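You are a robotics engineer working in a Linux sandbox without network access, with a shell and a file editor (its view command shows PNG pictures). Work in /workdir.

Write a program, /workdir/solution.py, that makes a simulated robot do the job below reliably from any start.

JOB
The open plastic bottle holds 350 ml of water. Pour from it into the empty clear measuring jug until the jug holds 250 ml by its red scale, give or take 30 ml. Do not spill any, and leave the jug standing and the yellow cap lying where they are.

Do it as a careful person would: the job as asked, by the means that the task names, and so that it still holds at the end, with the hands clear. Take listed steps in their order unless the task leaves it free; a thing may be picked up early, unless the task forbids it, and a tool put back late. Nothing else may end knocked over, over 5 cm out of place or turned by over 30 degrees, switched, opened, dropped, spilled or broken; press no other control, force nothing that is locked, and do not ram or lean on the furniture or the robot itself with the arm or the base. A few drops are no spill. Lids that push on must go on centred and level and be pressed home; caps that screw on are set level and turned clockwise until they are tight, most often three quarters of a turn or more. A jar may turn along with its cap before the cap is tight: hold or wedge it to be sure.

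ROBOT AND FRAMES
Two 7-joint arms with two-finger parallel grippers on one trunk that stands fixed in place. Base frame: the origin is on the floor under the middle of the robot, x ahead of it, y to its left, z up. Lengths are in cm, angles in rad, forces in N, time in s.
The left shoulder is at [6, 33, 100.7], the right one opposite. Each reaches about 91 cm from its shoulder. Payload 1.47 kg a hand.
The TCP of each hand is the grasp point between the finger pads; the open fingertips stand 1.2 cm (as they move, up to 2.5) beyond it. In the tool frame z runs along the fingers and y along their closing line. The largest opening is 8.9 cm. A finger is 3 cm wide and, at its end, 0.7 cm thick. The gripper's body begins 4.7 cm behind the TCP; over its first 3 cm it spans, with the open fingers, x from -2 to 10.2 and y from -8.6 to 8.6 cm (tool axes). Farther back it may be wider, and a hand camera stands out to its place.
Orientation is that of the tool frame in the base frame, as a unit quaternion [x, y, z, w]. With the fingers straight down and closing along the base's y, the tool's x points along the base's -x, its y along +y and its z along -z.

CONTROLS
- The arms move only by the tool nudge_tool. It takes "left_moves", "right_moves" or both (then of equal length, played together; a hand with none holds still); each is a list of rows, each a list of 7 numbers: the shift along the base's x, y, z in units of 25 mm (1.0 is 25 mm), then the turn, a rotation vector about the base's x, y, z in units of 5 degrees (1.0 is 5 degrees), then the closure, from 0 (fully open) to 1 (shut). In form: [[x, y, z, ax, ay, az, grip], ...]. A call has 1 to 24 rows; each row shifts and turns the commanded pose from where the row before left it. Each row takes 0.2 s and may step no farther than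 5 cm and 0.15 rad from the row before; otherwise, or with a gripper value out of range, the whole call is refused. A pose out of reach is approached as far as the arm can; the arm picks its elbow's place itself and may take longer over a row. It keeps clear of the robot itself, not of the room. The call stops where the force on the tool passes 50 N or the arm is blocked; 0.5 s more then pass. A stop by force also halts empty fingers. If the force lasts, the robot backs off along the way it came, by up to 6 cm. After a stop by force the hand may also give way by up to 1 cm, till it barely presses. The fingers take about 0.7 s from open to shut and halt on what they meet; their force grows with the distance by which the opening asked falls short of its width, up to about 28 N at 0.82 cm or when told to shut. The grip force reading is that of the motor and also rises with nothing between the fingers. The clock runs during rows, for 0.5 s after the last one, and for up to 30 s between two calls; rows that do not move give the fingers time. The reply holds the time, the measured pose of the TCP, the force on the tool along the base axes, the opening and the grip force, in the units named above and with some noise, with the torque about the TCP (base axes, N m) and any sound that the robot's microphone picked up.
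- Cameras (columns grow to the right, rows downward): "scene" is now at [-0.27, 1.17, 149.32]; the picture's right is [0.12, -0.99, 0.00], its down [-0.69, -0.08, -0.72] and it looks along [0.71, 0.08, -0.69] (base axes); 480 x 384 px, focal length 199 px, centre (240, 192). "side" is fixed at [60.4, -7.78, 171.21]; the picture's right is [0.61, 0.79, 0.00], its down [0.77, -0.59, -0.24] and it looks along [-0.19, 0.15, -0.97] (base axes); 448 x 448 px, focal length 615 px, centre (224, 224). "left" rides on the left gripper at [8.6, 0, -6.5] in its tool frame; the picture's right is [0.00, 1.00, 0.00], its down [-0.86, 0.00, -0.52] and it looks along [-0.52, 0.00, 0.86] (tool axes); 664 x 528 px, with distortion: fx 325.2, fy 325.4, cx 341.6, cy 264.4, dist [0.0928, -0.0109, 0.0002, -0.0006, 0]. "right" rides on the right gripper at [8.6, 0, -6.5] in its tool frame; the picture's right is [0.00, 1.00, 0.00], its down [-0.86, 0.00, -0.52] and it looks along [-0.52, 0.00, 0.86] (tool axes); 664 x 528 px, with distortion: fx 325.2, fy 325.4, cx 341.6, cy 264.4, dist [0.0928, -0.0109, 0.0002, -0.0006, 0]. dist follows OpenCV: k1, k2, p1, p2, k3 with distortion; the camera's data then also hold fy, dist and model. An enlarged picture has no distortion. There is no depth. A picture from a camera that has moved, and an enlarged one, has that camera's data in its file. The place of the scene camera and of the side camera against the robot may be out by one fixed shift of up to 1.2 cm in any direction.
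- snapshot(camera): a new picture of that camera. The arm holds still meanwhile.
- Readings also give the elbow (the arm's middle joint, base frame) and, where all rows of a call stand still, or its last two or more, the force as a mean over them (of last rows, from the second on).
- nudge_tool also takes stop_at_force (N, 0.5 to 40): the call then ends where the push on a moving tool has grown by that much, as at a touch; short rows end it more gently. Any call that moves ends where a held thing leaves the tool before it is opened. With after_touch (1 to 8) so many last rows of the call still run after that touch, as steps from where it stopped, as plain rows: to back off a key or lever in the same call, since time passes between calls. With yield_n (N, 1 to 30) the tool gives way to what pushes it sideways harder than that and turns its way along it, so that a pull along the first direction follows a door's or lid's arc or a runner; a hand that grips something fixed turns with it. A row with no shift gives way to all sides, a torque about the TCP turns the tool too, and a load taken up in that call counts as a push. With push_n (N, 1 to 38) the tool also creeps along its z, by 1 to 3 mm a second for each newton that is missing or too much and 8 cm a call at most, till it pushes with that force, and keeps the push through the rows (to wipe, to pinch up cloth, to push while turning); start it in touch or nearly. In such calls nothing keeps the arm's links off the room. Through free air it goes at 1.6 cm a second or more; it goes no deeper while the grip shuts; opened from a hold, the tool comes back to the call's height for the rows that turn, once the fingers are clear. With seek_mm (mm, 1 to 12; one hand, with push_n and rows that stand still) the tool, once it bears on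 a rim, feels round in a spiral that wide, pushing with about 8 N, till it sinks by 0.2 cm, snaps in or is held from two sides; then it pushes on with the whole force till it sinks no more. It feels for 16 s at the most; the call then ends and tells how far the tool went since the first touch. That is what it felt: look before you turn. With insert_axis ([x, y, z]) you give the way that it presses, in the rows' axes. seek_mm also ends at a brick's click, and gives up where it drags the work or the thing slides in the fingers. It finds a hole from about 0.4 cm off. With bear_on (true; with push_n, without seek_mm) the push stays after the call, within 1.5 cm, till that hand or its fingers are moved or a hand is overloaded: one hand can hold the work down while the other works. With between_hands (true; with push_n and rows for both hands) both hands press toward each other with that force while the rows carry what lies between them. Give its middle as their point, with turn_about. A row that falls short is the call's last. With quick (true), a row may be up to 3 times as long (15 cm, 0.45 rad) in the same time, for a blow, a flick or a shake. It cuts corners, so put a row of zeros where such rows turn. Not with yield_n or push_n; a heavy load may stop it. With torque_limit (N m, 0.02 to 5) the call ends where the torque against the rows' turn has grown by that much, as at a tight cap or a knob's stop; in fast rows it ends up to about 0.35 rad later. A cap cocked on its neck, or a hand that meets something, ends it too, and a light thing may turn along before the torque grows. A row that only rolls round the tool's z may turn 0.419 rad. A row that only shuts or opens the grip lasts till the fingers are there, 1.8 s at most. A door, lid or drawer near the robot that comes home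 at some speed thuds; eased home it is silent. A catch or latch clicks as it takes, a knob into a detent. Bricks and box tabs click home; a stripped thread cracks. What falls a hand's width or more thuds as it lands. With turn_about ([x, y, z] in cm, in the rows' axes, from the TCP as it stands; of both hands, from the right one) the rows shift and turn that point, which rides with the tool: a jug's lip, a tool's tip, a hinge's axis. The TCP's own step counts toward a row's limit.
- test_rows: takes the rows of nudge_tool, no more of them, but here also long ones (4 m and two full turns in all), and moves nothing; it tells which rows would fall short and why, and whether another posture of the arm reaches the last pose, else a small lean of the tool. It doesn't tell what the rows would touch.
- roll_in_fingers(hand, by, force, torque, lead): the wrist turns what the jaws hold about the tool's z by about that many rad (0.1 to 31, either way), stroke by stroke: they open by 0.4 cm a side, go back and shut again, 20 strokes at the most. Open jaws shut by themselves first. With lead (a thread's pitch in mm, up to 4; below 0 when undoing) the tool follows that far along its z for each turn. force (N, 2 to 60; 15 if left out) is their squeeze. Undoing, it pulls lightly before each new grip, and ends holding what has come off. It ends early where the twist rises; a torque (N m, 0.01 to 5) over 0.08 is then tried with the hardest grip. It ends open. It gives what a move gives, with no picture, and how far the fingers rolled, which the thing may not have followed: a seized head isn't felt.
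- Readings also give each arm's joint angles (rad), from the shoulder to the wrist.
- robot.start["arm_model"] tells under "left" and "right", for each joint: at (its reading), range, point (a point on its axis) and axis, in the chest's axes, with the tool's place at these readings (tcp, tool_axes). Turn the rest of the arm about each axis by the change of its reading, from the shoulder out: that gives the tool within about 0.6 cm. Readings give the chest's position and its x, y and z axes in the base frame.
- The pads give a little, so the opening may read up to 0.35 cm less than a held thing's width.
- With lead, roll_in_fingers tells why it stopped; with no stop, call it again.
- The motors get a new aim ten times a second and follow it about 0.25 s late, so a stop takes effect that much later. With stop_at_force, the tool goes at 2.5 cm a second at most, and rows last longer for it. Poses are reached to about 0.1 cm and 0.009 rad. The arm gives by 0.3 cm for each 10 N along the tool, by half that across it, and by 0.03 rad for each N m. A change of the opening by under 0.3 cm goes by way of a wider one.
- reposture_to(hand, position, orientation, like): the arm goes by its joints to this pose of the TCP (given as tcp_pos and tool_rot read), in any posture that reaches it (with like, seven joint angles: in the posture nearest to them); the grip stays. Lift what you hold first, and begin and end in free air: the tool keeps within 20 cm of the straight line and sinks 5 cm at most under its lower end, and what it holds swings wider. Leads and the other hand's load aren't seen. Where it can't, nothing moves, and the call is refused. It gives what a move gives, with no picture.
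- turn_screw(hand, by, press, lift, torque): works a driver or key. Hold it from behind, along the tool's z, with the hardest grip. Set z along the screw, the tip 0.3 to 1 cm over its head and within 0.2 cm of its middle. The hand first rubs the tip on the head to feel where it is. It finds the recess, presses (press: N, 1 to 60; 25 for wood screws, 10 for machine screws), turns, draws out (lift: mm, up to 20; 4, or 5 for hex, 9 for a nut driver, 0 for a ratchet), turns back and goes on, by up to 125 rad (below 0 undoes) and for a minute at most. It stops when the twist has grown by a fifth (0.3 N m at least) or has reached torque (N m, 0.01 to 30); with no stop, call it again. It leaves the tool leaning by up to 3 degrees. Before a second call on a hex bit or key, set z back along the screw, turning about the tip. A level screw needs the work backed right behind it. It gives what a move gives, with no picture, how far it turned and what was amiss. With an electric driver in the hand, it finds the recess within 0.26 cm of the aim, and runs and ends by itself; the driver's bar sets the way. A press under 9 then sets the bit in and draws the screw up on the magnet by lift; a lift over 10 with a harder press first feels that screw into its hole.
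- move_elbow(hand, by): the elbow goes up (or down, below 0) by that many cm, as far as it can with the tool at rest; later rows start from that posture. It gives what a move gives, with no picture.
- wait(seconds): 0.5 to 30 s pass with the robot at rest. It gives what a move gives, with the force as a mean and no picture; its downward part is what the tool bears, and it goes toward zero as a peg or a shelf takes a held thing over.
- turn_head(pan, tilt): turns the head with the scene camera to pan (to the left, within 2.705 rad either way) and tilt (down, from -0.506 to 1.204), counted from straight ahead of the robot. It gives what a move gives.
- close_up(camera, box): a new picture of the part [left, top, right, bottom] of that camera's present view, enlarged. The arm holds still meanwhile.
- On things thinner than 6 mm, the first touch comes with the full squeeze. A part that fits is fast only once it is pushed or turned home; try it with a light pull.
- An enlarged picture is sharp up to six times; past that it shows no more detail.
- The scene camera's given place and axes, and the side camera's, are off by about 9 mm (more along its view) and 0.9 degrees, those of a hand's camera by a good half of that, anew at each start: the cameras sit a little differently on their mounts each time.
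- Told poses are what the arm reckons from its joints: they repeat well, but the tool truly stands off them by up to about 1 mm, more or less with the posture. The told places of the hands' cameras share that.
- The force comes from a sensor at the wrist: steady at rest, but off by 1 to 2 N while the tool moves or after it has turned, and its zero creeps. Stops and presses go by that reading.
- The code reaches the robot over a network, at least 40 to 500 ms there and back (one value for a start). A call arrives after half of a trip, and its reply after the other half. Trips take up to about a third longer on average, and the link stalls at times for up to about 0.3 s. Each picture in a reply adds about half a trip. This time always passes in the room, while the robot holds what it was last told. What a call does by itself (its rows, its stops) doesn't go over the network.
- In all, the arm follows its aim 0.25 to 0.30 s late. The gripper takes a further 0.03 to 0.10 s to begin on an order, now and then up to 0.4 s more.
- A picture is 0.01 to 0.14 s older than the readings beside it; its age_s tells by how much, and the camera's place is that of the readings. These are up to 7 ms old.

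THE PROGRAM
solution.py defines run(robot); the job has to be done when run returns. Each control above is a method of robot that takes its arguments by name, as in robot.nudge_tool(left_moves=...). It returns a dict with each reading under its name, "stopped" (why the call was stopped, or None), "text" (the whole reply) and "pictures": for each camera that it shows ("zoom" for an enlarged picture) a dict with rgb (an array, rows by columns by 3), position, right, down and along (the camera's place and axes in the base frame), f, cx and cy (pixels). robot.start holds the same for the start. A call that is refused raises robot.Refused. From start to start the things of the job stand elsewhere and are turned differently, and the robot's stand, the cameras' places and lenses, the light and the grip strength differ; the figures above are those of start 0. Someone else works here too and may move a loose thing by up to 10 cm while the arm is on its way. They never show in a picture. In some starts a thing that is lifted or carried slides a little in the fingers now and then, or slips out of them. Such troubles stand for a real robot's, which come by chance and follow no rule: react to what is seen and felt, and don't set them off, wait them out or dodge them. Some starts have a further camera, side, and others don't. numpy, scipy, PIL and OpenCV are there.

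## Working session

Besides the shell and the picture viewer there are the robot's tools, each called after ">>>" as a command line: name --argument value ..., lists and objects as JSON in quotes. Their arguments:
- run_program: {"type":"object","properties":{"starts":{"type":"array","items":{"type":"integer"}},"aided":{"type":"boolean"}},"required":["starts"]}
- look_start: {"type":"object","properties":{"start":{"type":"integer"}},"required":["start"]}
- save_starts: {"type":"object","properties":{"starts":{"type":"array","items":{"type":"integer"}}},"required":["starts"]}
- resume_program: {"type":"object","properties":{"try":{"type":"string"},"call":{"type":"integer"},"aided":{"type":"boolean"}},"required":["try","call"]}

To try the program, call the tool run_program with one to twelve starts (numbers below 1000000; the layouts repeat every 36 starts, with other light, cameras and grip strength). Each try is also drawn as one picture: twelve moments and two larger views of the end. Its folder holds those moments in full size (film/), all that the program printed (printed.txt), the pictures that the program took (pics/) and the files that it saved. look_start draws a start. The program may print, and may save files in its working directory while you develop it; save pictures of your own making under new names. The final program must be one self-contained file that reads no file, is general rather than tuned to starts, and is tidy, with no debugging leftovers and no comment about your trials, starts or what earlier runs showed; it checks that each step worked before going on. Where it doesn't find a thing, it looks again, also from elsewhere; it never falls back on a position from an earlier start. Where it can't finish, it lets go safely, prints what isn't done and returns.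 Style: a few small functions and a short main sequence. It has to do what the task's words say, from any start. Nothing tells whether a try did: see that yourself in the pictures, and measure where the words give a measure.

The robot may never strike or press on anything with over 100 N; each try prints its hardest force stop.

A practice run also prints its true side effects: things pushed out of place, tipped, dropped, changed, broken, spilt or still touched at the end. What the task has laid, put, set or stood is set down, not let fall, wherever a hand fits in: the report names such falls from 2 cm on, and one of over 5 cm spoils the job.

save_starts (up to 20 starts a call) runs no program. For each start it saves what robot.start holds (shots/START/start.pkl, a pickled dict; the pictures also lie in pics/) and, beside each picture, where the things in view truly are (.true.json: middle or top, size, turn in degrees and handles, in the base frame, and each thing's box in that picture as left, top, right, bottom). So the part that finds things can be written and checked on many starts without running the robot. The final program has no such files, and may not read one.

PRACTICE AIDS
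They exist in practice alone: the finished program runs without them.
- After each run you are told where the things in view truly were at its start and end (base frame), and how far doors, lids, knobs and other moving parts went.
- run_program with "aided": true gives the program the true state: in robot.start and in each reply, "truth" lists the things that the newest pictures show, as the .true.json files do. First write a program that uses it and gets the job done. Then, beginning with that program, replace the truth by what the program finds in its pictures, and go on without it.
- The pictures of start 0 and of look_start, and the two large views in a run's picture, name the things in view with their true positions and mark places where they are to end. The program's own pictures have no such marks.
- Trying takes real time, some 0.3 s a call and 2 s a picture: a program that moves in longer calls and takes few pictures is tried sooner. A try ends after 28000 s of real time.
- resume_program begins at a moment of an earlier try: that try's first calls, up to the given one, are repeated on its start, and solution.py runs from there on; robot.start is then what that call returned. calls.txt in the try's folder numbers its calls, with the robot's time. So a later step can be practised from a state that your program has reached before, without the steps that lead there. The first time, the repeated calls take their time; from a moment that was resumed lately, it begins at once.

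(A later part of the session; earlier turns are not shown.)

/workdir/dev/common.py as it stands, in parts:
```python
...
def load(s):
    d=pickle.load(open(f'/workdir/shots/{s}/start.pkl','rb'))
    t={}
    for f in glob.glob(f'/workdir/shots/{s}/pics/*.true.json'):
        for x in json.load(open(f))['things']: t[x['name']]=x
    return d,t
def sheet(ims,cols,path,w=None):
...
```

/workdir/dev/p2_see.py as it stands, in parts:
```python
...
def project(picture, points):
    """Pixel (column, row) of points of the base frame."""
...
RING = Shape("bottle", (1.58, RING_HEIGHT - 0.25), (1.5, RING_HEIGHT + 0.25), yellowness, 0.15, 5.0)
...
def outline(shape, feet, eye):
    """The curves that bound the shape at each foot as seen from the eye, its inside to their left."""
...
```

```bash
cd /workdir; ls; ls dev runs; cat dev/p1_head.py dev/p2_see.py dev/p3_plan.py
```

```text
dev
pics
runs
shots
solution.py
start0
dev:
common.py
exp2.py
fit0.py
fit1.py
lib0.py
m.py
null.py
p1_head.py
p2_see.py
p3_plan.py
room.py
survey_tail.py
t2.py
tplan.py
tsee.py

runs:
003_start0
004_start4
005_start4
006_start0
006_start1
006_start10
006_start11
006_start2
006_start20
006_start29
006_start3
006_start30
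006_start5
006_start7
006_start9
007_start40
007_start42
007_start44
007_start48
007_start49
007_start50
007_start51
007_start52
007_start53
007_start55
007_start57
007_start67
"""Pour 250 ml from the open bottle into the measuring jug, then stand the bottle back.

One hand holds the bottle from the side and rolls it over the jug in small steps, while the
head camera (or the idle hand's) follows the jug, the bottle's neck and the water level.
Lengths are in cm and angles in rad. A pose is a pair (TCP position, tool axes as columns).
"""
from collections import namedtuple

import cv2
import numpy as np
from scipy.ndimage import map_coordinates, maximum_filter
from scipy.spatial.transform import Rotation

TARGET_ML = 250
TABLE_Z = 75.0
UP = np.array([0.0, 0.0, 1.0])

BOTTLE_RADIUS, BOTTLE_HEIGHT = 3.2, 21.3
RING_HEIGHT = 19.9                   # the yellow ring on the bottle's neck
JUG_REACH, JUG_HEIGHT = 10.2, 14.5   # the reach takes in the handle, wherever it points

GRIP_HEIGHT = 9.5                    # on the bottle, well below its shoulder
GRIP_PITCH = np.radians(12)          # keeps the wrist off the table and the camera off the neck
LIFT = 3.0                           # clears the cap
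POUR_Z = TABLE_Z + 19.0              # TCP height at which the lower finger clears the handle
DRY_TILT, BRINK_TILT, MAX_TILT = np.radians([62, 78, 99])


class Trouble(Exception):
    """A step did not work."""


# ---------------------------------------------------------------- geometry

def turn(vector):
    return cv2.Rodrigues(np.asarray(vector, float))[0]


def heading(angle):
    return np.array([np.cos(angle), np.sin(angle), 0.0])


def bearing(vector):
    return np.arctan2(vector[1], vector[0])


def apart(a, b):
    return np.linalg.norm((a - b)[..., :2], axis=-1)


def difference(a, b):
    """Shift and rotation vector that lead from pose a to pose b."""
    return b[0] - a[0], cv2.Rodrigues(b[1] @ a[1].T)[0].ravel()


def subdivide(poses, stride, swing):
    """The path through the poses, in steps of at most that length and angle."""
    path = [poses[0]]
    for a, b in zip(poses, poses[1:]):
        shift, spin = difference(a, b)
        count = int(max(np.linalg.norm(shift) / stride, np.linalg.norm(spin) / swing)) + 1
        path += [(a[0] + shift * k / count, turn(spin * k / count) @ a[1]) for k in range(1, count + 1)]
    return path


def side_on(yaw, pitch=GRIP_PITCH):
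    """Tool axes with the fingers towards yaw and pitched down, the camera on top."""
    z = np.cos(pitch) * heading(yaw) - np.sin(pitch) * UP
    y = heading(yaw - np.pi / 2)
    return np.column_stack([np.cross(y, z), y, z])


# ---------------------------------------------------------------- the arms

class Arm:
    """One arm: its kinematic model, its latest readings and its checked moves."""

    REST = np.array([0.19, -0.83, 0.12, 2.09, -0.04, 1.45, -2.85])   # camera on the table, head's view free

    def __init__(self, robot, name):
        self.robot, self.name, self.readings, self.closure = robot, name, robot.start, 0.0
        self.side = 1 if name == "left" else -1
        model = {key: np.array(value) for key, value in robot.start["arm_model"][name].items()}
        origin, axes = np.array(robot.start["chest position"]), np.array(robot.start["chest axes"])
        self.links = list(zip(origin + model["point"] @ axes, model["axis"] @ axes, model["at"]))
        self.tool = origin + model["tcp"] @ axes, (model["tool_axes"] @ axes).T
        self.limits = (model["range"] + [0.08, -0.08]).T
        self.shoulder = self.links[0][0]

    def read(self, what):
        return np.array(self.readings[f"{self.name}_{what}"])

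    def pose(self):
        return self.read("tcp_pos"), Rotation.from_quat(self.read("tool_rot")).as_matrix()

    def holds_bottle(self):
        return self.closure > 0 and abs(self.read("grip_width") - 2 * BOTTLE_RADIUS) < 1.0

    def chain(self, joints):
        """Tool pose, joint positions and joint axes at these joint angles."""
        axes, shift, points, hinges = np.eye(3), np.zeros(3), [], []
        for (point, hinge, zero), angle in zip(self.links, joints):
            points.append(axes @ point + shift)
            hinges.append(axes @ hinge)
            axes = axes @ turn(hinge * (angle - zero))
            shift = points[-1] - axes @ point
        return (axes @ self.tool[0] + shift, axes @ self.tool[1]), np.array(points), np.array(hinges)

    def solve(self, pose, joints):
        """Joint angles that reach the pose with the least motion, as the arm does; else None."""
        for _ in range(40):
            now, points, hinges = self.chain(joints)
            shift, spin = difference(now, pose)
            error = np.concatenate([shift, 30 * spin])
            if np.linalg.norm(error) < 0.1:
                return joints if np.all((self.limits[0] < joints) & (joints < self.limits[1])) else None
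            jacobian = np.vstack([np.cross(hinges, now[0] - points).T, 30 * hinges.T])
            step = jacobian.T @ np.linalg.solve(jacobian @ jacobian.T + np.eye(6), error)
            joints = joints + step / max(1.0, abs(step).max() / 0.3)
        return None

    def rehearse(self, poses, joints):
        """The postures along a path through the poses; None if the arm can't follow it."""
        postures = []
        for pose in subdivide(poses, 3.0, 0.15):
            joints = self.solve(pose, joints)
            if joints is None:
                return None
            postures.append(joints)
        return postures

    def call(self, control, **arguments):
        self.readings = getattr(self.robot, control)(**arguments)
        return self.readings["stopped"]

    def nudge(self, poses, stride, swing, **limits):
        """Move through the poses; returns why the robot stopped early, or None."""
        path = subdivide([self.pose(), *poses], stride, swing)
        rows = [np.r_[shift / 2.5, np.degrees(spin) / 5, self.closure].tolist()
                for shift, spin in map(difference, path, path[1:])]
        for first in range(0, len(rows), 24):
            stopped = self.call("nudge_tool", **{f"{self.name}_moves": rows[first:first + 24]}, **limits)
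            if stopped:
                return stopped
        return None

    def move(self, *poses, stride=2.0, swing=0.06, **limits):
        self.confirm(poses[-1], self.nudge(poses, stride, swing, **limits))

    def take_posture(self, joints):
        pose = self.chain(joints)[0]
        self.confirm(pose, self.call("reposture_to", hand=self.name, position=pose[0].tolist(), like=joints.tolist(),
                                     orientation=Rotation.from_matrix(pose[1]).as_quat().tolist()))

    def confirm(self, pose, stopped):
        shift, spin = difference(self.pose(), pose)
        if stopped or np.linalg.norm(shift) > 0.8 or np.linalg.norm(spin) > 0.05:
            raise Trouble(f"the {self.name} hand did not get there: {stopped or 'it fell short'}")

    def grip(self, closure):
        self.closure = closure
        self.call("nudge_tool", **{f"{self.name}_moves": [[0, 0, 0, 0, 0, 0, closure]] * 2})

    def weigh(self, seconds=1.0):
        """Downward load on the hand in grams, from an arbitrary zero."""
        self.call("wait", seconds=seconds)
        return -self.read("mean force")[2] * 102


# ---------------------------------------------------------------- seeing

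def project(picture, points):
    """Pixel (column, row) of points of the base frame."""
    local = (points - picture["position"]) @ np.column_stack([picture[k] for k in ("right", "down", "along")])
    flat = local[..., :2] / np.maximum(local[..., 2:], 1.0)
    if "dist" in picture:
        square = np.minimum((flat ** 2).sum(-1, keepdims=True), 3.0)
        flat = flat * (1 + square * (picture["dist"][0] + square * picture["dist"][1]))
    return flat * [picture["f"], picture.get("fy", picture["f"])] + [picture["cx"], picture["cy"]]


def pixels_per_cm(picture, points):
    return picture["f"] / np.maximum((points - picture["position"]) @ picture["along"], 1.0)


def sample(image, pixels):
    return map_coordinates(image, [pixels[..., 1], pixels[..., 0]], order=1, cval=np.nan)


def darkness(picture):
    return -np.log(picture["rgb"].mean(2) + 8)


def yellowness(picture):
    red, green, blue = np.moveaxis(picture["rgb"].astype(float), 2, 0)
    return np.maximum(green - blue - 0.5 * abs(red - green), 0) / (green + 40)


# A thing is known by a truncated cone (radius and height of both ends) that stands out
# in one measure of colour by a contrast between faint and strong.
Shape = namedtuple("Shape", "name lower upper measure faint strong")
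JUG = Shape("jug", (5.0, 0.05), (6.0, JUG_HEIGHT), darkness, 0.05, 0.5)
RING = Shape("bottle", (1.58, RING_HEIGHT - 0.25), (1.5, RING_HEIGHT + 0.25), yellowness, 0.15, 5.0)


def on_circle(feet, angles, radius, height):
    """Points at these angles on a circle above each foot."""
    return feet[:, None] + np.stack(np.broadcast_arrays(radius * np.cos(angles), radius * np.sin(angles), height), -1)


def outline(shape, feet, eye):
    """The curves that bound the shape at each foot as seen from the eye, its inside to their left."""
    (r0, h0), (r1, h1) = shape.lower, shape.upper
    sight = eye - feet
    near = bearing(sight.T)[:, None]
    flank = np.arccos(np.clip((r0 + max(r1 - r0, 0) * sight[:, 2] / (h1 - h0)) / apart(eye, feet), 0, 0.9))[:, None]
    arc, line = np.linspace(-1, 1, 13), np.linspace(0, 1, 9 if h1 - h0 > r0 else 2)
    rise = r0 + line * (r1 - r0), h0 + line * (h1 - h0)
    return [on_circle(feet, near + flank * arc, r0, h0),
            on_circle(feet, near + flank, *rise),
            on_circle(feet, near + np.pi + (np.pi - flank) * arc, r1, h1),
            on_circle(feet, near - flank * arc, r1 - 0.1, h1),
            on_circle(feet, near - flank, *rise)[:, ::-1]]


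def contrast(picture, image, curves, reach):
    """By how much the image is higher left of each piece of the curves than right of it, reach cm away."""
    pixels = project(picture, curves)
    middle, along = (pixels[:, 1:] + pixels[:, :-1]) / 2, np.diff(pixels, axis=1)
    left = along[..., ::-1] * [1, -1] / (np.linalg.norm(along, axis=-1, keepdims=True) + 1e-9)
    left *= np.maximum(reach * pixels_per_cm(picture, curves[:, :1]), 1.5)[..., None]
    return np.nan_to_num(sample(image, middle + left) - sample(image, middle - left))


def likeness(picture, shape, feet, reach):
    """How well (-1 to 1) the picture shows the shape standing at each foot, to within reach cm."""
    blur = max(0.5 * reach * np.median(pixels_per_cm(picture, feet)), 0.9)
    image = cv2.GaussianBlur(shape.measure(picture), (0, 0), blur)
    steps = np.hstack([contrast(picture, image, curves, reach) for curves in outline(shape, feet, picture["position"])])
    return np.mean(steps / np.hypot(steps, shape.faint) / (1 + (steps / shape.strong) ** 2), axis=1)


def lattice(*ticks):
    return np.stack(np.meshgrid(*ticks, indexing="ij"), -1)


def fit(picture, shape, foot, span, depth=0.0):
    """(foot, likeness) of the best match within span cm: on the table, or up to depth cm off it along the view."""
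    sight = foot + shape.lower[1] * UP - picture["position"]
    axes = np.array([[1, 0, 0], [0, 1, 0], sight / np.linalg.norm(sight)])
    for step in (0.4, 0.12, 0.03):
        across = np.arange(-round(span / step), round(span / step) + 1) * step
        feet = foot + lattice(across, across, across[abs(across) <= depth]).reshape(-1, 3) @ axes
        scores = likeness(picture, shape, feet, max(step, 0.1))
        foot, span = feet[scores.argmax()], 2 * step
    return foot, scores.max()


def search(pictures, shape):
    """The place on the table where the pictures, though slightly out of register, best agree on the shape."""
    step = 0.5 if shape is RING else 1.0
    feet = lattice(np.arange(22, 108, step), np.arange(-50, 45, step), [TABLE_Z])[:, :, 0]
    total = 0
    for picture in pictures:
        scores = likeness(picture, shape, feet.reshape(-1, 3), 0.7 * step).reshape(feet.shape[:2])
        total = total + maximum_filter(scores, int(4 / step) + 1) + 0.2 * scores
    search.total=total;search.feet=feet
    return feet.reshape(-1, 3)[total.argmax()]


# ---------------------------------------------------------------- planning

# Balls (x, y, z, radius) in the tool frame that cover the hand, and the bottle's lower half in it.
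HAND_BALLS = np.array([[0, 4.5, 0, 1.8], [0, -4.5, 0, 1.8], [0, 6.3, -6, 2.5], [0, -6.3, -6, 2.5],
                       [0, 0, -10, 5.5], [0, 0, -16, 5], [0, 0, -23, 5.5], [8.5, 0, -8, 3]])
BOTTLE_BALLS = np.array([[-7, 0, 1.5, BOTTLE_RADIUS], [0, 0, 0, BOTTLE_RADIUS]])
HALF_WIDTH = 48.0   # the room beside the robot is not known to be free beyond this


def crowding(arm, postures, things, balls=HAND_BALLS):
    """Cost of how near the arm comes to the table, the room, its own base and things (foot, radius, height)."""
    idle_hand = arm.chain(arm.REST)[0][0] * [1, -1, 1] + [-4, 0, 6]
    worst = 0.0
    for joints in postures:
        (tcp, axes), points, _ = arm.chain(joints)
        centres = np.vstack([tcp + balls[:, :3] @ axes.T, np.linspace(points[4], points[3], 5)])
        radii = np.r_[balls[:, 3], 5, 6, 6, 6, 8]
        gaps = [centres[:, 2] - TABLE_Z, HALF_WIDTH - abs(centres[:, 1]),
                np.linalg.norm(centres - idle_hand, axis=1) - 14]
        for foot, radius, height in [*things, (arm.shoulder - 25 * UP, 8, 30)]:
            gaps.append(np.maximum(apart(centres, foot) - radius, centres[:, 2] - foot[2] - height))
        stretch = max(0.0, 1.0 - joints[3])
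        strain = 4 * max(0.0, 0.25 - abs(arm.limits - joints).min())
        worst = max(worst, max(0.0, 2 - np.min(gaps - radii)) + stretch + strain)
    return worst


def approach_poses(bottle, yaw):
    """From above and behind the bottle down to the grip, with the neck in view on the way."""
    return [(bottle + (GRIP_HEIGHT + above) * UP - back * heading(yaw), side_on(yaw, pitch))
            for back, above, pitch in ((11, 24, 0.4), (9, 7, GRIP_PITCH), (4.5, 3.2, GRIP_PITCH), (0.2, 0, GRIP_PITCH))]


def pour_pose(arm, jug, yaw, tilt):
    """Upright the bottle hangs low beside the jug; from DRY_TILT on its mouth is over the jug's middle."""
    early = max(0.0, 1 - tilt / DRY_TILT)
    yaw += arm.side * 0.3 * early
    inward = heading(yaw - arm.side * np.pi / 2)
    distance = 1.5 + (BOTTLE_HEIGHT - GRIP_HEIGHT) + 7 * early
    height = POUR_Z - early ** 2 * (POUR_Z - TABLE_Z - GRIP_HEIGHT - LIFT)
    return np.r_[(jug - distance * inward)[:2], height], turn(tilt * np.cross(UP, inward)) @ side_on(yaw)


def tilt_poses(arm, jug, yaw, first, last):
    return [pour_pose(arm, jug, yaw, tilt) for tilt in np.linspace(first, last, int(abs(last - first) / 0.25) + 2)]


def cheapest(options):
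    return min(options, key=lambda option: option[0], default=None)


def plan_carry(arm, joints, begin, end, jug):
    """(cost, poses, last posture) of the best way past the jug: direct, round its near side or over it."""
    front = bearing(arm.shoulder - jug)
    first, last = (front + bearing(turn(-front * UP) @ (pose[0] - jug)) for pose in (begin, end))
    round_it = [(np.r_[(jug + 24 * heading(first + part * (last - first)))[:2], end[0][2]],
                 turn(part * difference(begin, end)[1]) @ begin[1]) for part in (0.3, 0.7)]
    over_it = [(position + (JUG_HEIGHT + 2) * UP, axes) for position, axes in (begin, end)]
    options = []
    for detour, via in ((0.0, []), (0.3, round_it), (1.5, over_it)):
        if options and cheapest(options)[0] <= detour:
            break
        postures = arm.rehearse([begin, *via, end], joints)
        if postures:
            cost = crowding(arm, postures[1:], [(jug, JUG_REACH, JUG_HEIGHT)], np.vstack([HAND_BALLS, BOTTLE_BALLS]))
            options.append((detour + cost, [*via, end], postures[-1]))
    return cheapest(options)


def plan_pour(arm, joints, begin, jug):
    """(cost, yaw, carrying poses) of the best side to pour from, or None."""
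    options = []
    for swerve in (0.0, 0.2, -0.2, 0.4, -0.4, 0.6):
        if options and cheapest(options)[0] <= 2 * abs(swerve):
            break
        yaw = bearing(jug - arm.shoulder) + arm.side * swerve
        poses = tilt_poses(arm, jug, yaw, 0.0, MAX_TILT)
        carry = plan_carry(arm, joints, begin, poses[0], jug)
        postures = carry and arm.rehearse(poses, carry[2])
        if postures:
            options.append((2 * abs(swerve) + carry[0] + crowding(arm, postures, []), yaw, carry[1]))
    return cheapest(options)


def plan_grips(arm, bottle, jug):
    """(cost, yaw, postures from the grip back up) of each side that the bottle can be taken from."""
    options = []
    for swerve in np.arange(-1.5, 1.6, 0.25):
        yaw = bearing(bottle - arm.shoulder) + swerve
        poses = approach_poses(bottle, yaw)[::-1]
        plane = bearing(bottle - 25 * heading(yaw) - arm.shoulder)
        elbow_up = np.array([-arm.side * plane, 0.7, 0, 1.7, 0, -0.9, 0])
        first = arm.rehearse([(bottle - 25 * (heading(yaw) - heading(plane)) + GRIP_HEIGHT * UP, side_on(plane)),
                              poses[0]], elbow_up)
        postures = first and arm.rehearse(poses, first[-1])
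        if postures:
            cost = 0.5 * abs(swerve) + crowding(arm, postures, [(jug, JUG_REACH, JUG_HEIGHT)])
            options.append((cost, yaw, postures))
    return sorted(options, key=lambda option: option[0])


def plan_job(arms, bottle, jug):
    """The arm, grip yaw and first posture that suit both the bottle and the jug best."""
    options = []
    for arm in arms:
        for cost, yaw, postures in plan_grips(arm, bottle, jug)[:3]:
            if options and cheapest(options)[0] <= cost:
                break
            position, axes = approach_poses(bottle, yaw)[-1]
            pour = plan_pour(arm, postures[0], (position + LIFT * UP, axes), jug)
            if pour:
                options.append((cost + pour[0], arm, yaw, postures[-1]))
    if not options:
        raise Trouble("neither hand reaches both the bottle and the jug")
    return cheapest(options)
```

```bash
cd /workdir/dev; cat common.py tsee.py survey_tail.py tplan.py; cat lib0.py exp2.py
```

```text
import pickle, json, glob, numpy as np, cv2
def load(s):
    d=pickle.load(open(f'/workdir/shots/{s}/start.pkl','rb'))
    t={}
    for f in glob.glob(f'/workdir/shots/{s}/pics/*.true.json'):
        for x in json.load(open(f))['things']: t[x['name']]=x
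    return d,t
def sheet(ims,cols,path,w=None):
    if w: ims=[cv2.resize(i,(w,int(i.shape[0]*w/i.shape[1])),interpolation=cv2.INTER_AREA if w<i.shape[1] else cv2.INTER_CUBIC) for i in ims]
    H=max(i.shape[0] for i in ims);W=max(i.shape[1] for i in ims)
    rows=(len(ims)+cols-1)//cols
    o=np.zeros((rows*H,cols*W,3),np.uint8)
    for k,i in enumerate(ims):
        if i.ndim==2: i=np.dstack([i]*3)
        o[k//cols*H:k//cols*H+i.shape[0],k%cols*W:k%cols*W+i.shape[1]]=i
    cv2.imwrite(path,o[:,:,::-1])
from common import *
import time,sys
exec(open('p1_head.py').read()+open('p2_see.py').read())
np.set_printoptions(precision=1,suppress=True,linewidth=200,floatmode='fixed',sign=' ')
if __name__=='__main__':
 for f in sorted(glob.glob('../runs/00[67]_*/D.pkl')):
    D=pickle.load(open(f,'rb'));B,J=D['BJ'];out=[f.split('start')[1][:-6]]
    for sh,T in((RING,B),(JUG,J)):
        t0=time.time();p=search([D[k] for k in('wide','left','right')],sh);t1=time.time()-t0
        out+=['|','%.1f'%apart(p,T),'%.2f/%.2f'%(search.total[apart(search.feet,T)<4].max(),search.total[apart(search.feet,T)>8].max())]
    for c in('scene','left','right'):
        p,s=fit(D['jug_'+c],JUG,J,5);out+=[(p-J)[:2],'%.2f'%s]
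    out+=['|']
    for pic,B2,_,_ in D['near']:
        p,s=fit(pic,RING,B2,2,2);out+=[p-B2,'%.2f'%s]
    print(*out,flush=True)
 print(t1)

import pickle
def project(pic,P):
    d=np.asarray(P,float)-pic['position']
    z=d@pic['along']; x=d@pic['right']/z; y=d@pic['down']/z
    if 'dist' in pic:
        k1,k2,p1,p2,k3=pic['dist']; r=x*x+y*y; g=1+r*(k1+r*(k2+r*k3)); x,y=x*g,y*g
    return np.stack([pic['f']*x+pic['cx'],pic.get('fy',pic['f'])*y+pic['cy']],-1)
def run(robot):
    D={'start':robot.start}
    arms=[Arm(robot,'right'),Arm(robot,'left')]
    def zoom(c,lo,hi):
        uv=project(D[c],[[x,y,z] for x in(lo[0],hi[0]) for y in(lo[1],hi[1]) for z in(lo[2],hi[2])])
        h,w=D[c]['rgb'].shape[:2]
        box=np.clip(np.r_[uv.min(0),uv.max(0)],0,[w,h,w,h]).round().astype(int).tolist()
        try: return robot.close_up(camera=c,box=box)['pictures']['zoom']
        except robot.Refused as e: print(c,box,e)
    def places(o):
        T={t['name']:t for t in o['truth']};D.setdefault('T',{}).update(T);T=D['T']
        j=T['measuring jug'];return np.r_[T['water bottle']['centre'][:2],75],np.r_[j['centre'][:2],75]-1.45*heading(np.radians(j['yaw']))
    try:
        places(robot.start)
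        for a in arms: a.take_posture(a.REST)
        robot.turn_head(pan=-0.05,tilt=0.8)
        for c in('left','right','scene'):
            o=robot.snapshot(camera=c);D[c]=o['pictures'][c];B,J=places(o)
        D['BJ']=B,J
        D['wide']=robot.close_up(camera='scene',box=[int(240-.55*D['scene']['f']),int(192-.42*D['scene']['f']),int(240+.55*D['scene']['f']),int(192+.46*D['scene']['f'])])['pictures']['zoom']
        for c in('left','right','scene'): D['jug_'+c]=zoom(c,J-[8,10,0],J+[8,10,21])
        c,a,yaw,q=plan_job(arms,B,J);a.take_posture(q)
        D['near']=[]
        for k,p in enumerate(approach_poses(B,yaw)[:3]):
            if k: a.move(p)
            o=robot.snapshot(camera=a.name);B2,J2=places(o);D['near'].append((o['pictures'][a.name],B2,J2,a.pose()))
            if apart(B,B2)>.5 or apart(J,J2)>.5: print('MOVED',k,B2-B,J2-J);break
    finally: pickle.dump(D,open('D.pkl','wb'))
from common import *
import time,sys,types
exec(open('p1_head.py').read()+open('p3_plan.py').read())
np.set_printoptions(precision=2,suppress=True,linewidth=200)
def places(t):
    j=t['measuring jug'];a=np.radians(j['yaw'])
    return np.r_[t['water bottle']['centre'][:2],75],np.r_[j['centre'][:2],75]-1.45*heading(a)
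if __name__=='__main__':
  for s in range(36):
    d,t=load(s);r=types.SimpleNamespace(start=d);arms=[Arm(r,'right'),Arm(r,'left')]
    if s==0:
        for a in arms: (p,R),P,_=a.chain(a.REST);print(p,R[:,2],R[:,1],P[3],P[4],p+R@[8.6,0,-6.5],R@[-.516,0,.857])
    B,J=places(t);t0=time.time()
    try: c,a,yaw,q=plan_job(arms,B,J)
    except Trouble as e: print(s,e,B,J,[len(plan_grips(a,B,J)) for a in arms]);continue
    t1=time.time()-t0
    P=approach_poses(B,yaw);qs=a.rehearse(P,q)
    if qs is None: print(s,"fwd fail");continue
    p,R=P[-1];po=plan_pour(a,qs[-1],(p+LIFT*UP,R),J)
    qq=a.rehearse([(p+LIFT*UP,R)]+po[2]+tilt_poses(a,J,po[1],0,MAX_TILT),qs[-1])
    print(s,a.name,'c%.2f'%c,'g%.2f'%(yaw-bearing(B-a.shoulder)),'p%.1f'%(a.side*(po[1]-bearing(J-a.shoulder))),len(po[2]),qs[-1],qq[-1],'%.1fs'%t1)
import pickle, numpy as np, cv2
from scipy.spatial.transform import Rotation as Rot
from scipy.optimize import least_squares

def unit(v): v=np.asarray(v,float); return v/np.linalg.norm(v)
def rot(v): return cv2.Rodrigues(np.asarray(v,float))[0]

class Arm:
    def __init__(s,start,hand):
        m=start['arm_model'][hand]; A=np.array(start['chest axes']); o=np.array(start['chest position'])
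        s.at=np.array(m['at']); s.rng=np.array(m['range']); s.pt=np.array(m['point'])@A+o
        s.ax=np.array([unit(a) for a in np.array(m['axis'])@A]); s.tcp=np.array(m['tcp'])@A+o
        s.R=Rot.from_matrix((np.array(m['tool_axes'])@A).T).as_matrix()
    def fk(s,q):
        R=np.eye(3);t=np.zeros(3);P=[];A=[]
        for p,a,d in zip(s.pt,s.ax,q-s.at):
            P.append(R@p+t);A.append(R@a)
            Q=rot(a*d); t=t+R@(p-Q@p); R=R@Q
        return R@s.tcp+t,R@s.R,np.array(P),np.array(A)
    def ik(s,p,R,q,it=80):
        q=np.array(q,float)
        for _ in range(it):
            p0,R0,P,A=s.fk(q)
            e=np.r_[p-p0,30*cv2.Rodrigues(R@R0.T)[0].ravel()]
            if np.linalg.norm(e)<0.05: return q
            J=np.vstack([np.cross(A,p0-P).T,30*A.T])
            dq=J.T@np.linalg.solve(J@J.T+2*np.eye(6),e)
            q=np.clip(q+dq/max(1,abs(dq).max()/0.3),s.rng[:,0]+.05,s.rng[:,1]-.05)
        return None

def tool_axes(yaw,pitch=0.0):
    z=np.array([np.cos(yaw)*np.cos(pitch),np.sin(yaw)*np.cos(pitch),-np.sin(pitch)])
    y=np.array([np.sin(yaw),-np.cos(yaw),0]); return np.c_[np.cross(y,z),y,z]

class Bot:
    def __init__(s,robot):
        s.r=robot; s.now=robot.start; s.log=[('start',{},robot.start)]; s.grip={'left':0,'right':0}
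        if 'arm_model' in robot.start: s.arm={h:Arm(robot.start,h) for h in('left','right')}
    def call(s,name,**k):
        o=getattr(s.r,name)(**k); s.log.append((name,k,o))
        if 'left_tcp_pos' in o or 'right_tcp_pos' in o: s.now={**s.now,**o}
        if o.get('stopped'): print(name,'STOPPED',o['stopped'])
        return o
    def pose(s,h): return np.array(s.now[h+'_tcp_pos']),Rot.from_quat(s.now[h+'_tool_rot']).as_matrix()
    def move(s,h,p,R,step=3,turn=0.1,**k):
        p0,R0=s.pose(h); d=np.array(p)-p0; w=Rot.from_matrix(R@R0.T).as_rotvec()
        n=int(np.ceil(max(np.linalg.norm(d)/step,np.linalg.norm(w)/turn,1)))
        row=[*(d/n/2.5),*(np.degrees(w)/n/5),s.grip[h]]
        row=[float(x) for x in row]
        while n>0:
            o=s.call('nudge_tool',**{h+'_moves':[row]*min(n,24)},**k); n-=24
            if o['stopped']: break
        p1,R1=s.pose(h); print('move',h,np.round(p,1),'err',np.round(p1-p,2),round(np.degrees(Rot.from_matrix(R@R1.T).magnitude()),2),s.now[h+'_joint angles'])
        assert k or np.linalg.norm(p1-p)<1
        return o
    def save(s): pickle.dump(s.log,open('log.pkl','wb'))

def project(pic,P):
    d=np.asarray(P,float)-pic['position']
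    z=d@pic['along']; x=d@pic['right']/z; y=d@pic['down']/z
    if 'dist' in pic:
        k1,k2,p1,p2,k3=pic['dist']; r=x*x+y*y; g=1+r*(k1+r*(k2+r*k3))
        x,y=x*g+2*p1*x*y+p2*(r+2*x*x),y*g+p1*(r+2*y*y)+2*p2*x*y
    return np.stack([pic['f']*x+pic['cx'],pic.get('fy',pic['f'])*y+pic['cy']],-1)

def zoom(b,h,target,half,pic=None):
    pic=pic or b.call('snapshot',camera=h)['pictures'][h]
    c=project(pic,target); r=half*pic['f']/((np.array(target)-pic['position'])@pic['along'])
    return b.call('close_up',camera=h,box=[int(c[0]-r),int(c[1]-r),int(c[0]+r),int(c[1]+r)])
PH=np.radians(12); UP=np.array([np.cos(PH),0,-np.sin(PH)])
def weigh(b,h,tag,s=1):
    o=b.call('wait',seconds=s); p,R=b.pose(h)
    print(tag,'t',o['time'],'tilt',round(np.degrees(np.arccos(min(1,R[2]@UP))),2),o[h+'_mean force'],o[h+'_wrist_torque'],o[h+'_grip_width'],o[h+'_grip_force'],{k:v for k,v in o.items() if not k.startswith(('left','right','chest','head','time','text','pict','truth','stopped'))} or '')
def truth(o):
    T={t['name']:t for t in o['truth']}
    B=np.array(T['water bottle']['centre']) if 'water bottle' in T else None;j=T['measuring jug'];a=np.radians(j['yaw'])
    print('truth',B,j['centre'])
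    return B,np.array(j['centre'])-1.45*np.array([np.cos(a),np.sin(a),0])
def run(robot):
    b=Bot(robot); h='right'
    try:
        B,J=truth(robot.start)
        b.call('reposture_to',hand='left',position=[42,22,103],orientation=Rot.from_matrix(tool_axes(np.arctan2(J[1]-22,J[0]-42),0.3)).as_quat().tolist(),like=[0.3,-0.3,0,2.4,0,-0.8,0]);print(b.now['left_joint angles'])
        yaw=np.arctan2(B[1]+33,B[0]-6)+.7; R0=R=tool_axes(yaw,PH); G=np.r_[B[:2],86.]
        f=np.array([np.cos(yaw),np.sin(yaw),0])
        pre=G-9*f
        b.call('reposture_to',hand=h,position=(pre+[0,0,20]).tolist(),orientation=Rot.from_matrix(R).as_quat().tolist(),like=[0,0,0,2.4,0,-0.8,0])
        print(b.now[h+'_joint angles']);B,J=truth(b.call('snapshot',camera='left'))
        b.move(h,pre,R); b.call('snapshot',camera=h); weigh(b,h,'pre');weigh(b,h,'pre',5);B,J=truth(b.call('snapshot',camera='left'))
        b.move(h,G,R,step=1); b.call('snapshot',camera=h);weigh(b,h,'at');truth(b.call('snapshot',camera='left'))
        b.grip[h]=1; b.call('nudge_tool',right_moves=[[0]*6+[1]]);weigh(b,h,'shut');b.call('snapshot',camera=h);zoom(b,'scene',G-10*f,25)
        b.move(h,G+[0,0,5],R,step=1);weigh(b,h,'up');weigh(b,h,'up',5);b.call('snapshot',camera=h)
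        _,J=truth(b.call('snapshot',camera='left'))
        yaw=np.arctan2(J[1]+33,J[0]-6); R=tool_axes(yaw,PH); z=np.array([np.cos(yaw),np.sin(yaw),0]); d=-R[:,1]
        lip=10.3*UP+[0,-1.2,0]
        def pose(deg):
            Q=rot(-z*np.radians(deg))@R
            L=np.r_[J[:2],np.interp(deg,[0,50,70,90],[101,97,93.5,92.5])]-d*np.interp(deg,[0,50,70,90],[16,4,2.5,2.5])
            return L-Q@lip,Q
        for deg in(0,25,50,60): b.move(h,*pose(deg),step=1.5,turn=.06);weigh(b,h,deg)
        sc=b.call('snapshot',camera='scene')['pictures']['scene'];o=b.call('snapshot',camera='left');lf=o['pictures']['left'];truth(o)
        for deg in(64,68,72,75,78,81,84,86,88,89,90,91,92):
            b.move(h,*pose(deg),step=1.5,turn=.015)
            for k in range(2):weigh(b,h,deg)
            zoom(b,'left',J+[0,0,2],13,lf);weigh(b,h,deg,3)
        zoom(b,'scene',J+[0,0,4],15,sc);b.call('snapshot',camera=h)
        for deg in(70,50,25,0): b.move(h,*pose(deg),step=1.5,turn=.06);weigh(b,h,deg)
        R=R0
        b.move(h,G+[0,0,5],R,step=1.5);weigh(b,h,'up');b.call('snapshot',camera=h)
        b.move(h,G+[0,0,-.5],R,step=.5,stop_at_force=4);weigh(b,h,'down')
        b.grip[h]=0; b.call('nudge_tool',right_moves=[[0]*6+[0]]);weigh(b,h,'open')
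        b.move(h,pre,R);weigh(b,h,'pre');b.call('snapshot',camera=h)
        zoom(b,'scene',J,11,sc);o=zoom(b,'left',J,12,lf);print(o['truth'])
    finally: b.save()
```

```bash
cd /workdir/dev; cat > v1.py <<'E'
from tsee import *
ims=[]
for f in sorted(glob.glob('../runs/00[67]_*/D.pkl'))[:24:6]:
    D=pickle.load(open(f,'rb'))
    for pic,B,_,_ in D['near']:
        im=pic['rgb'].copy()
        for c in outline(RING,B[None],pic['position']):
            for u in project(pic,c)[0]: cv2.circle(im,tuple(np.round(u).astype(int)),1,(255,0,0),-1)
        ims.append(im)
sheet(ims,3,'../pics/a.png')
E
python v1.py
```

```text
(no output)
```

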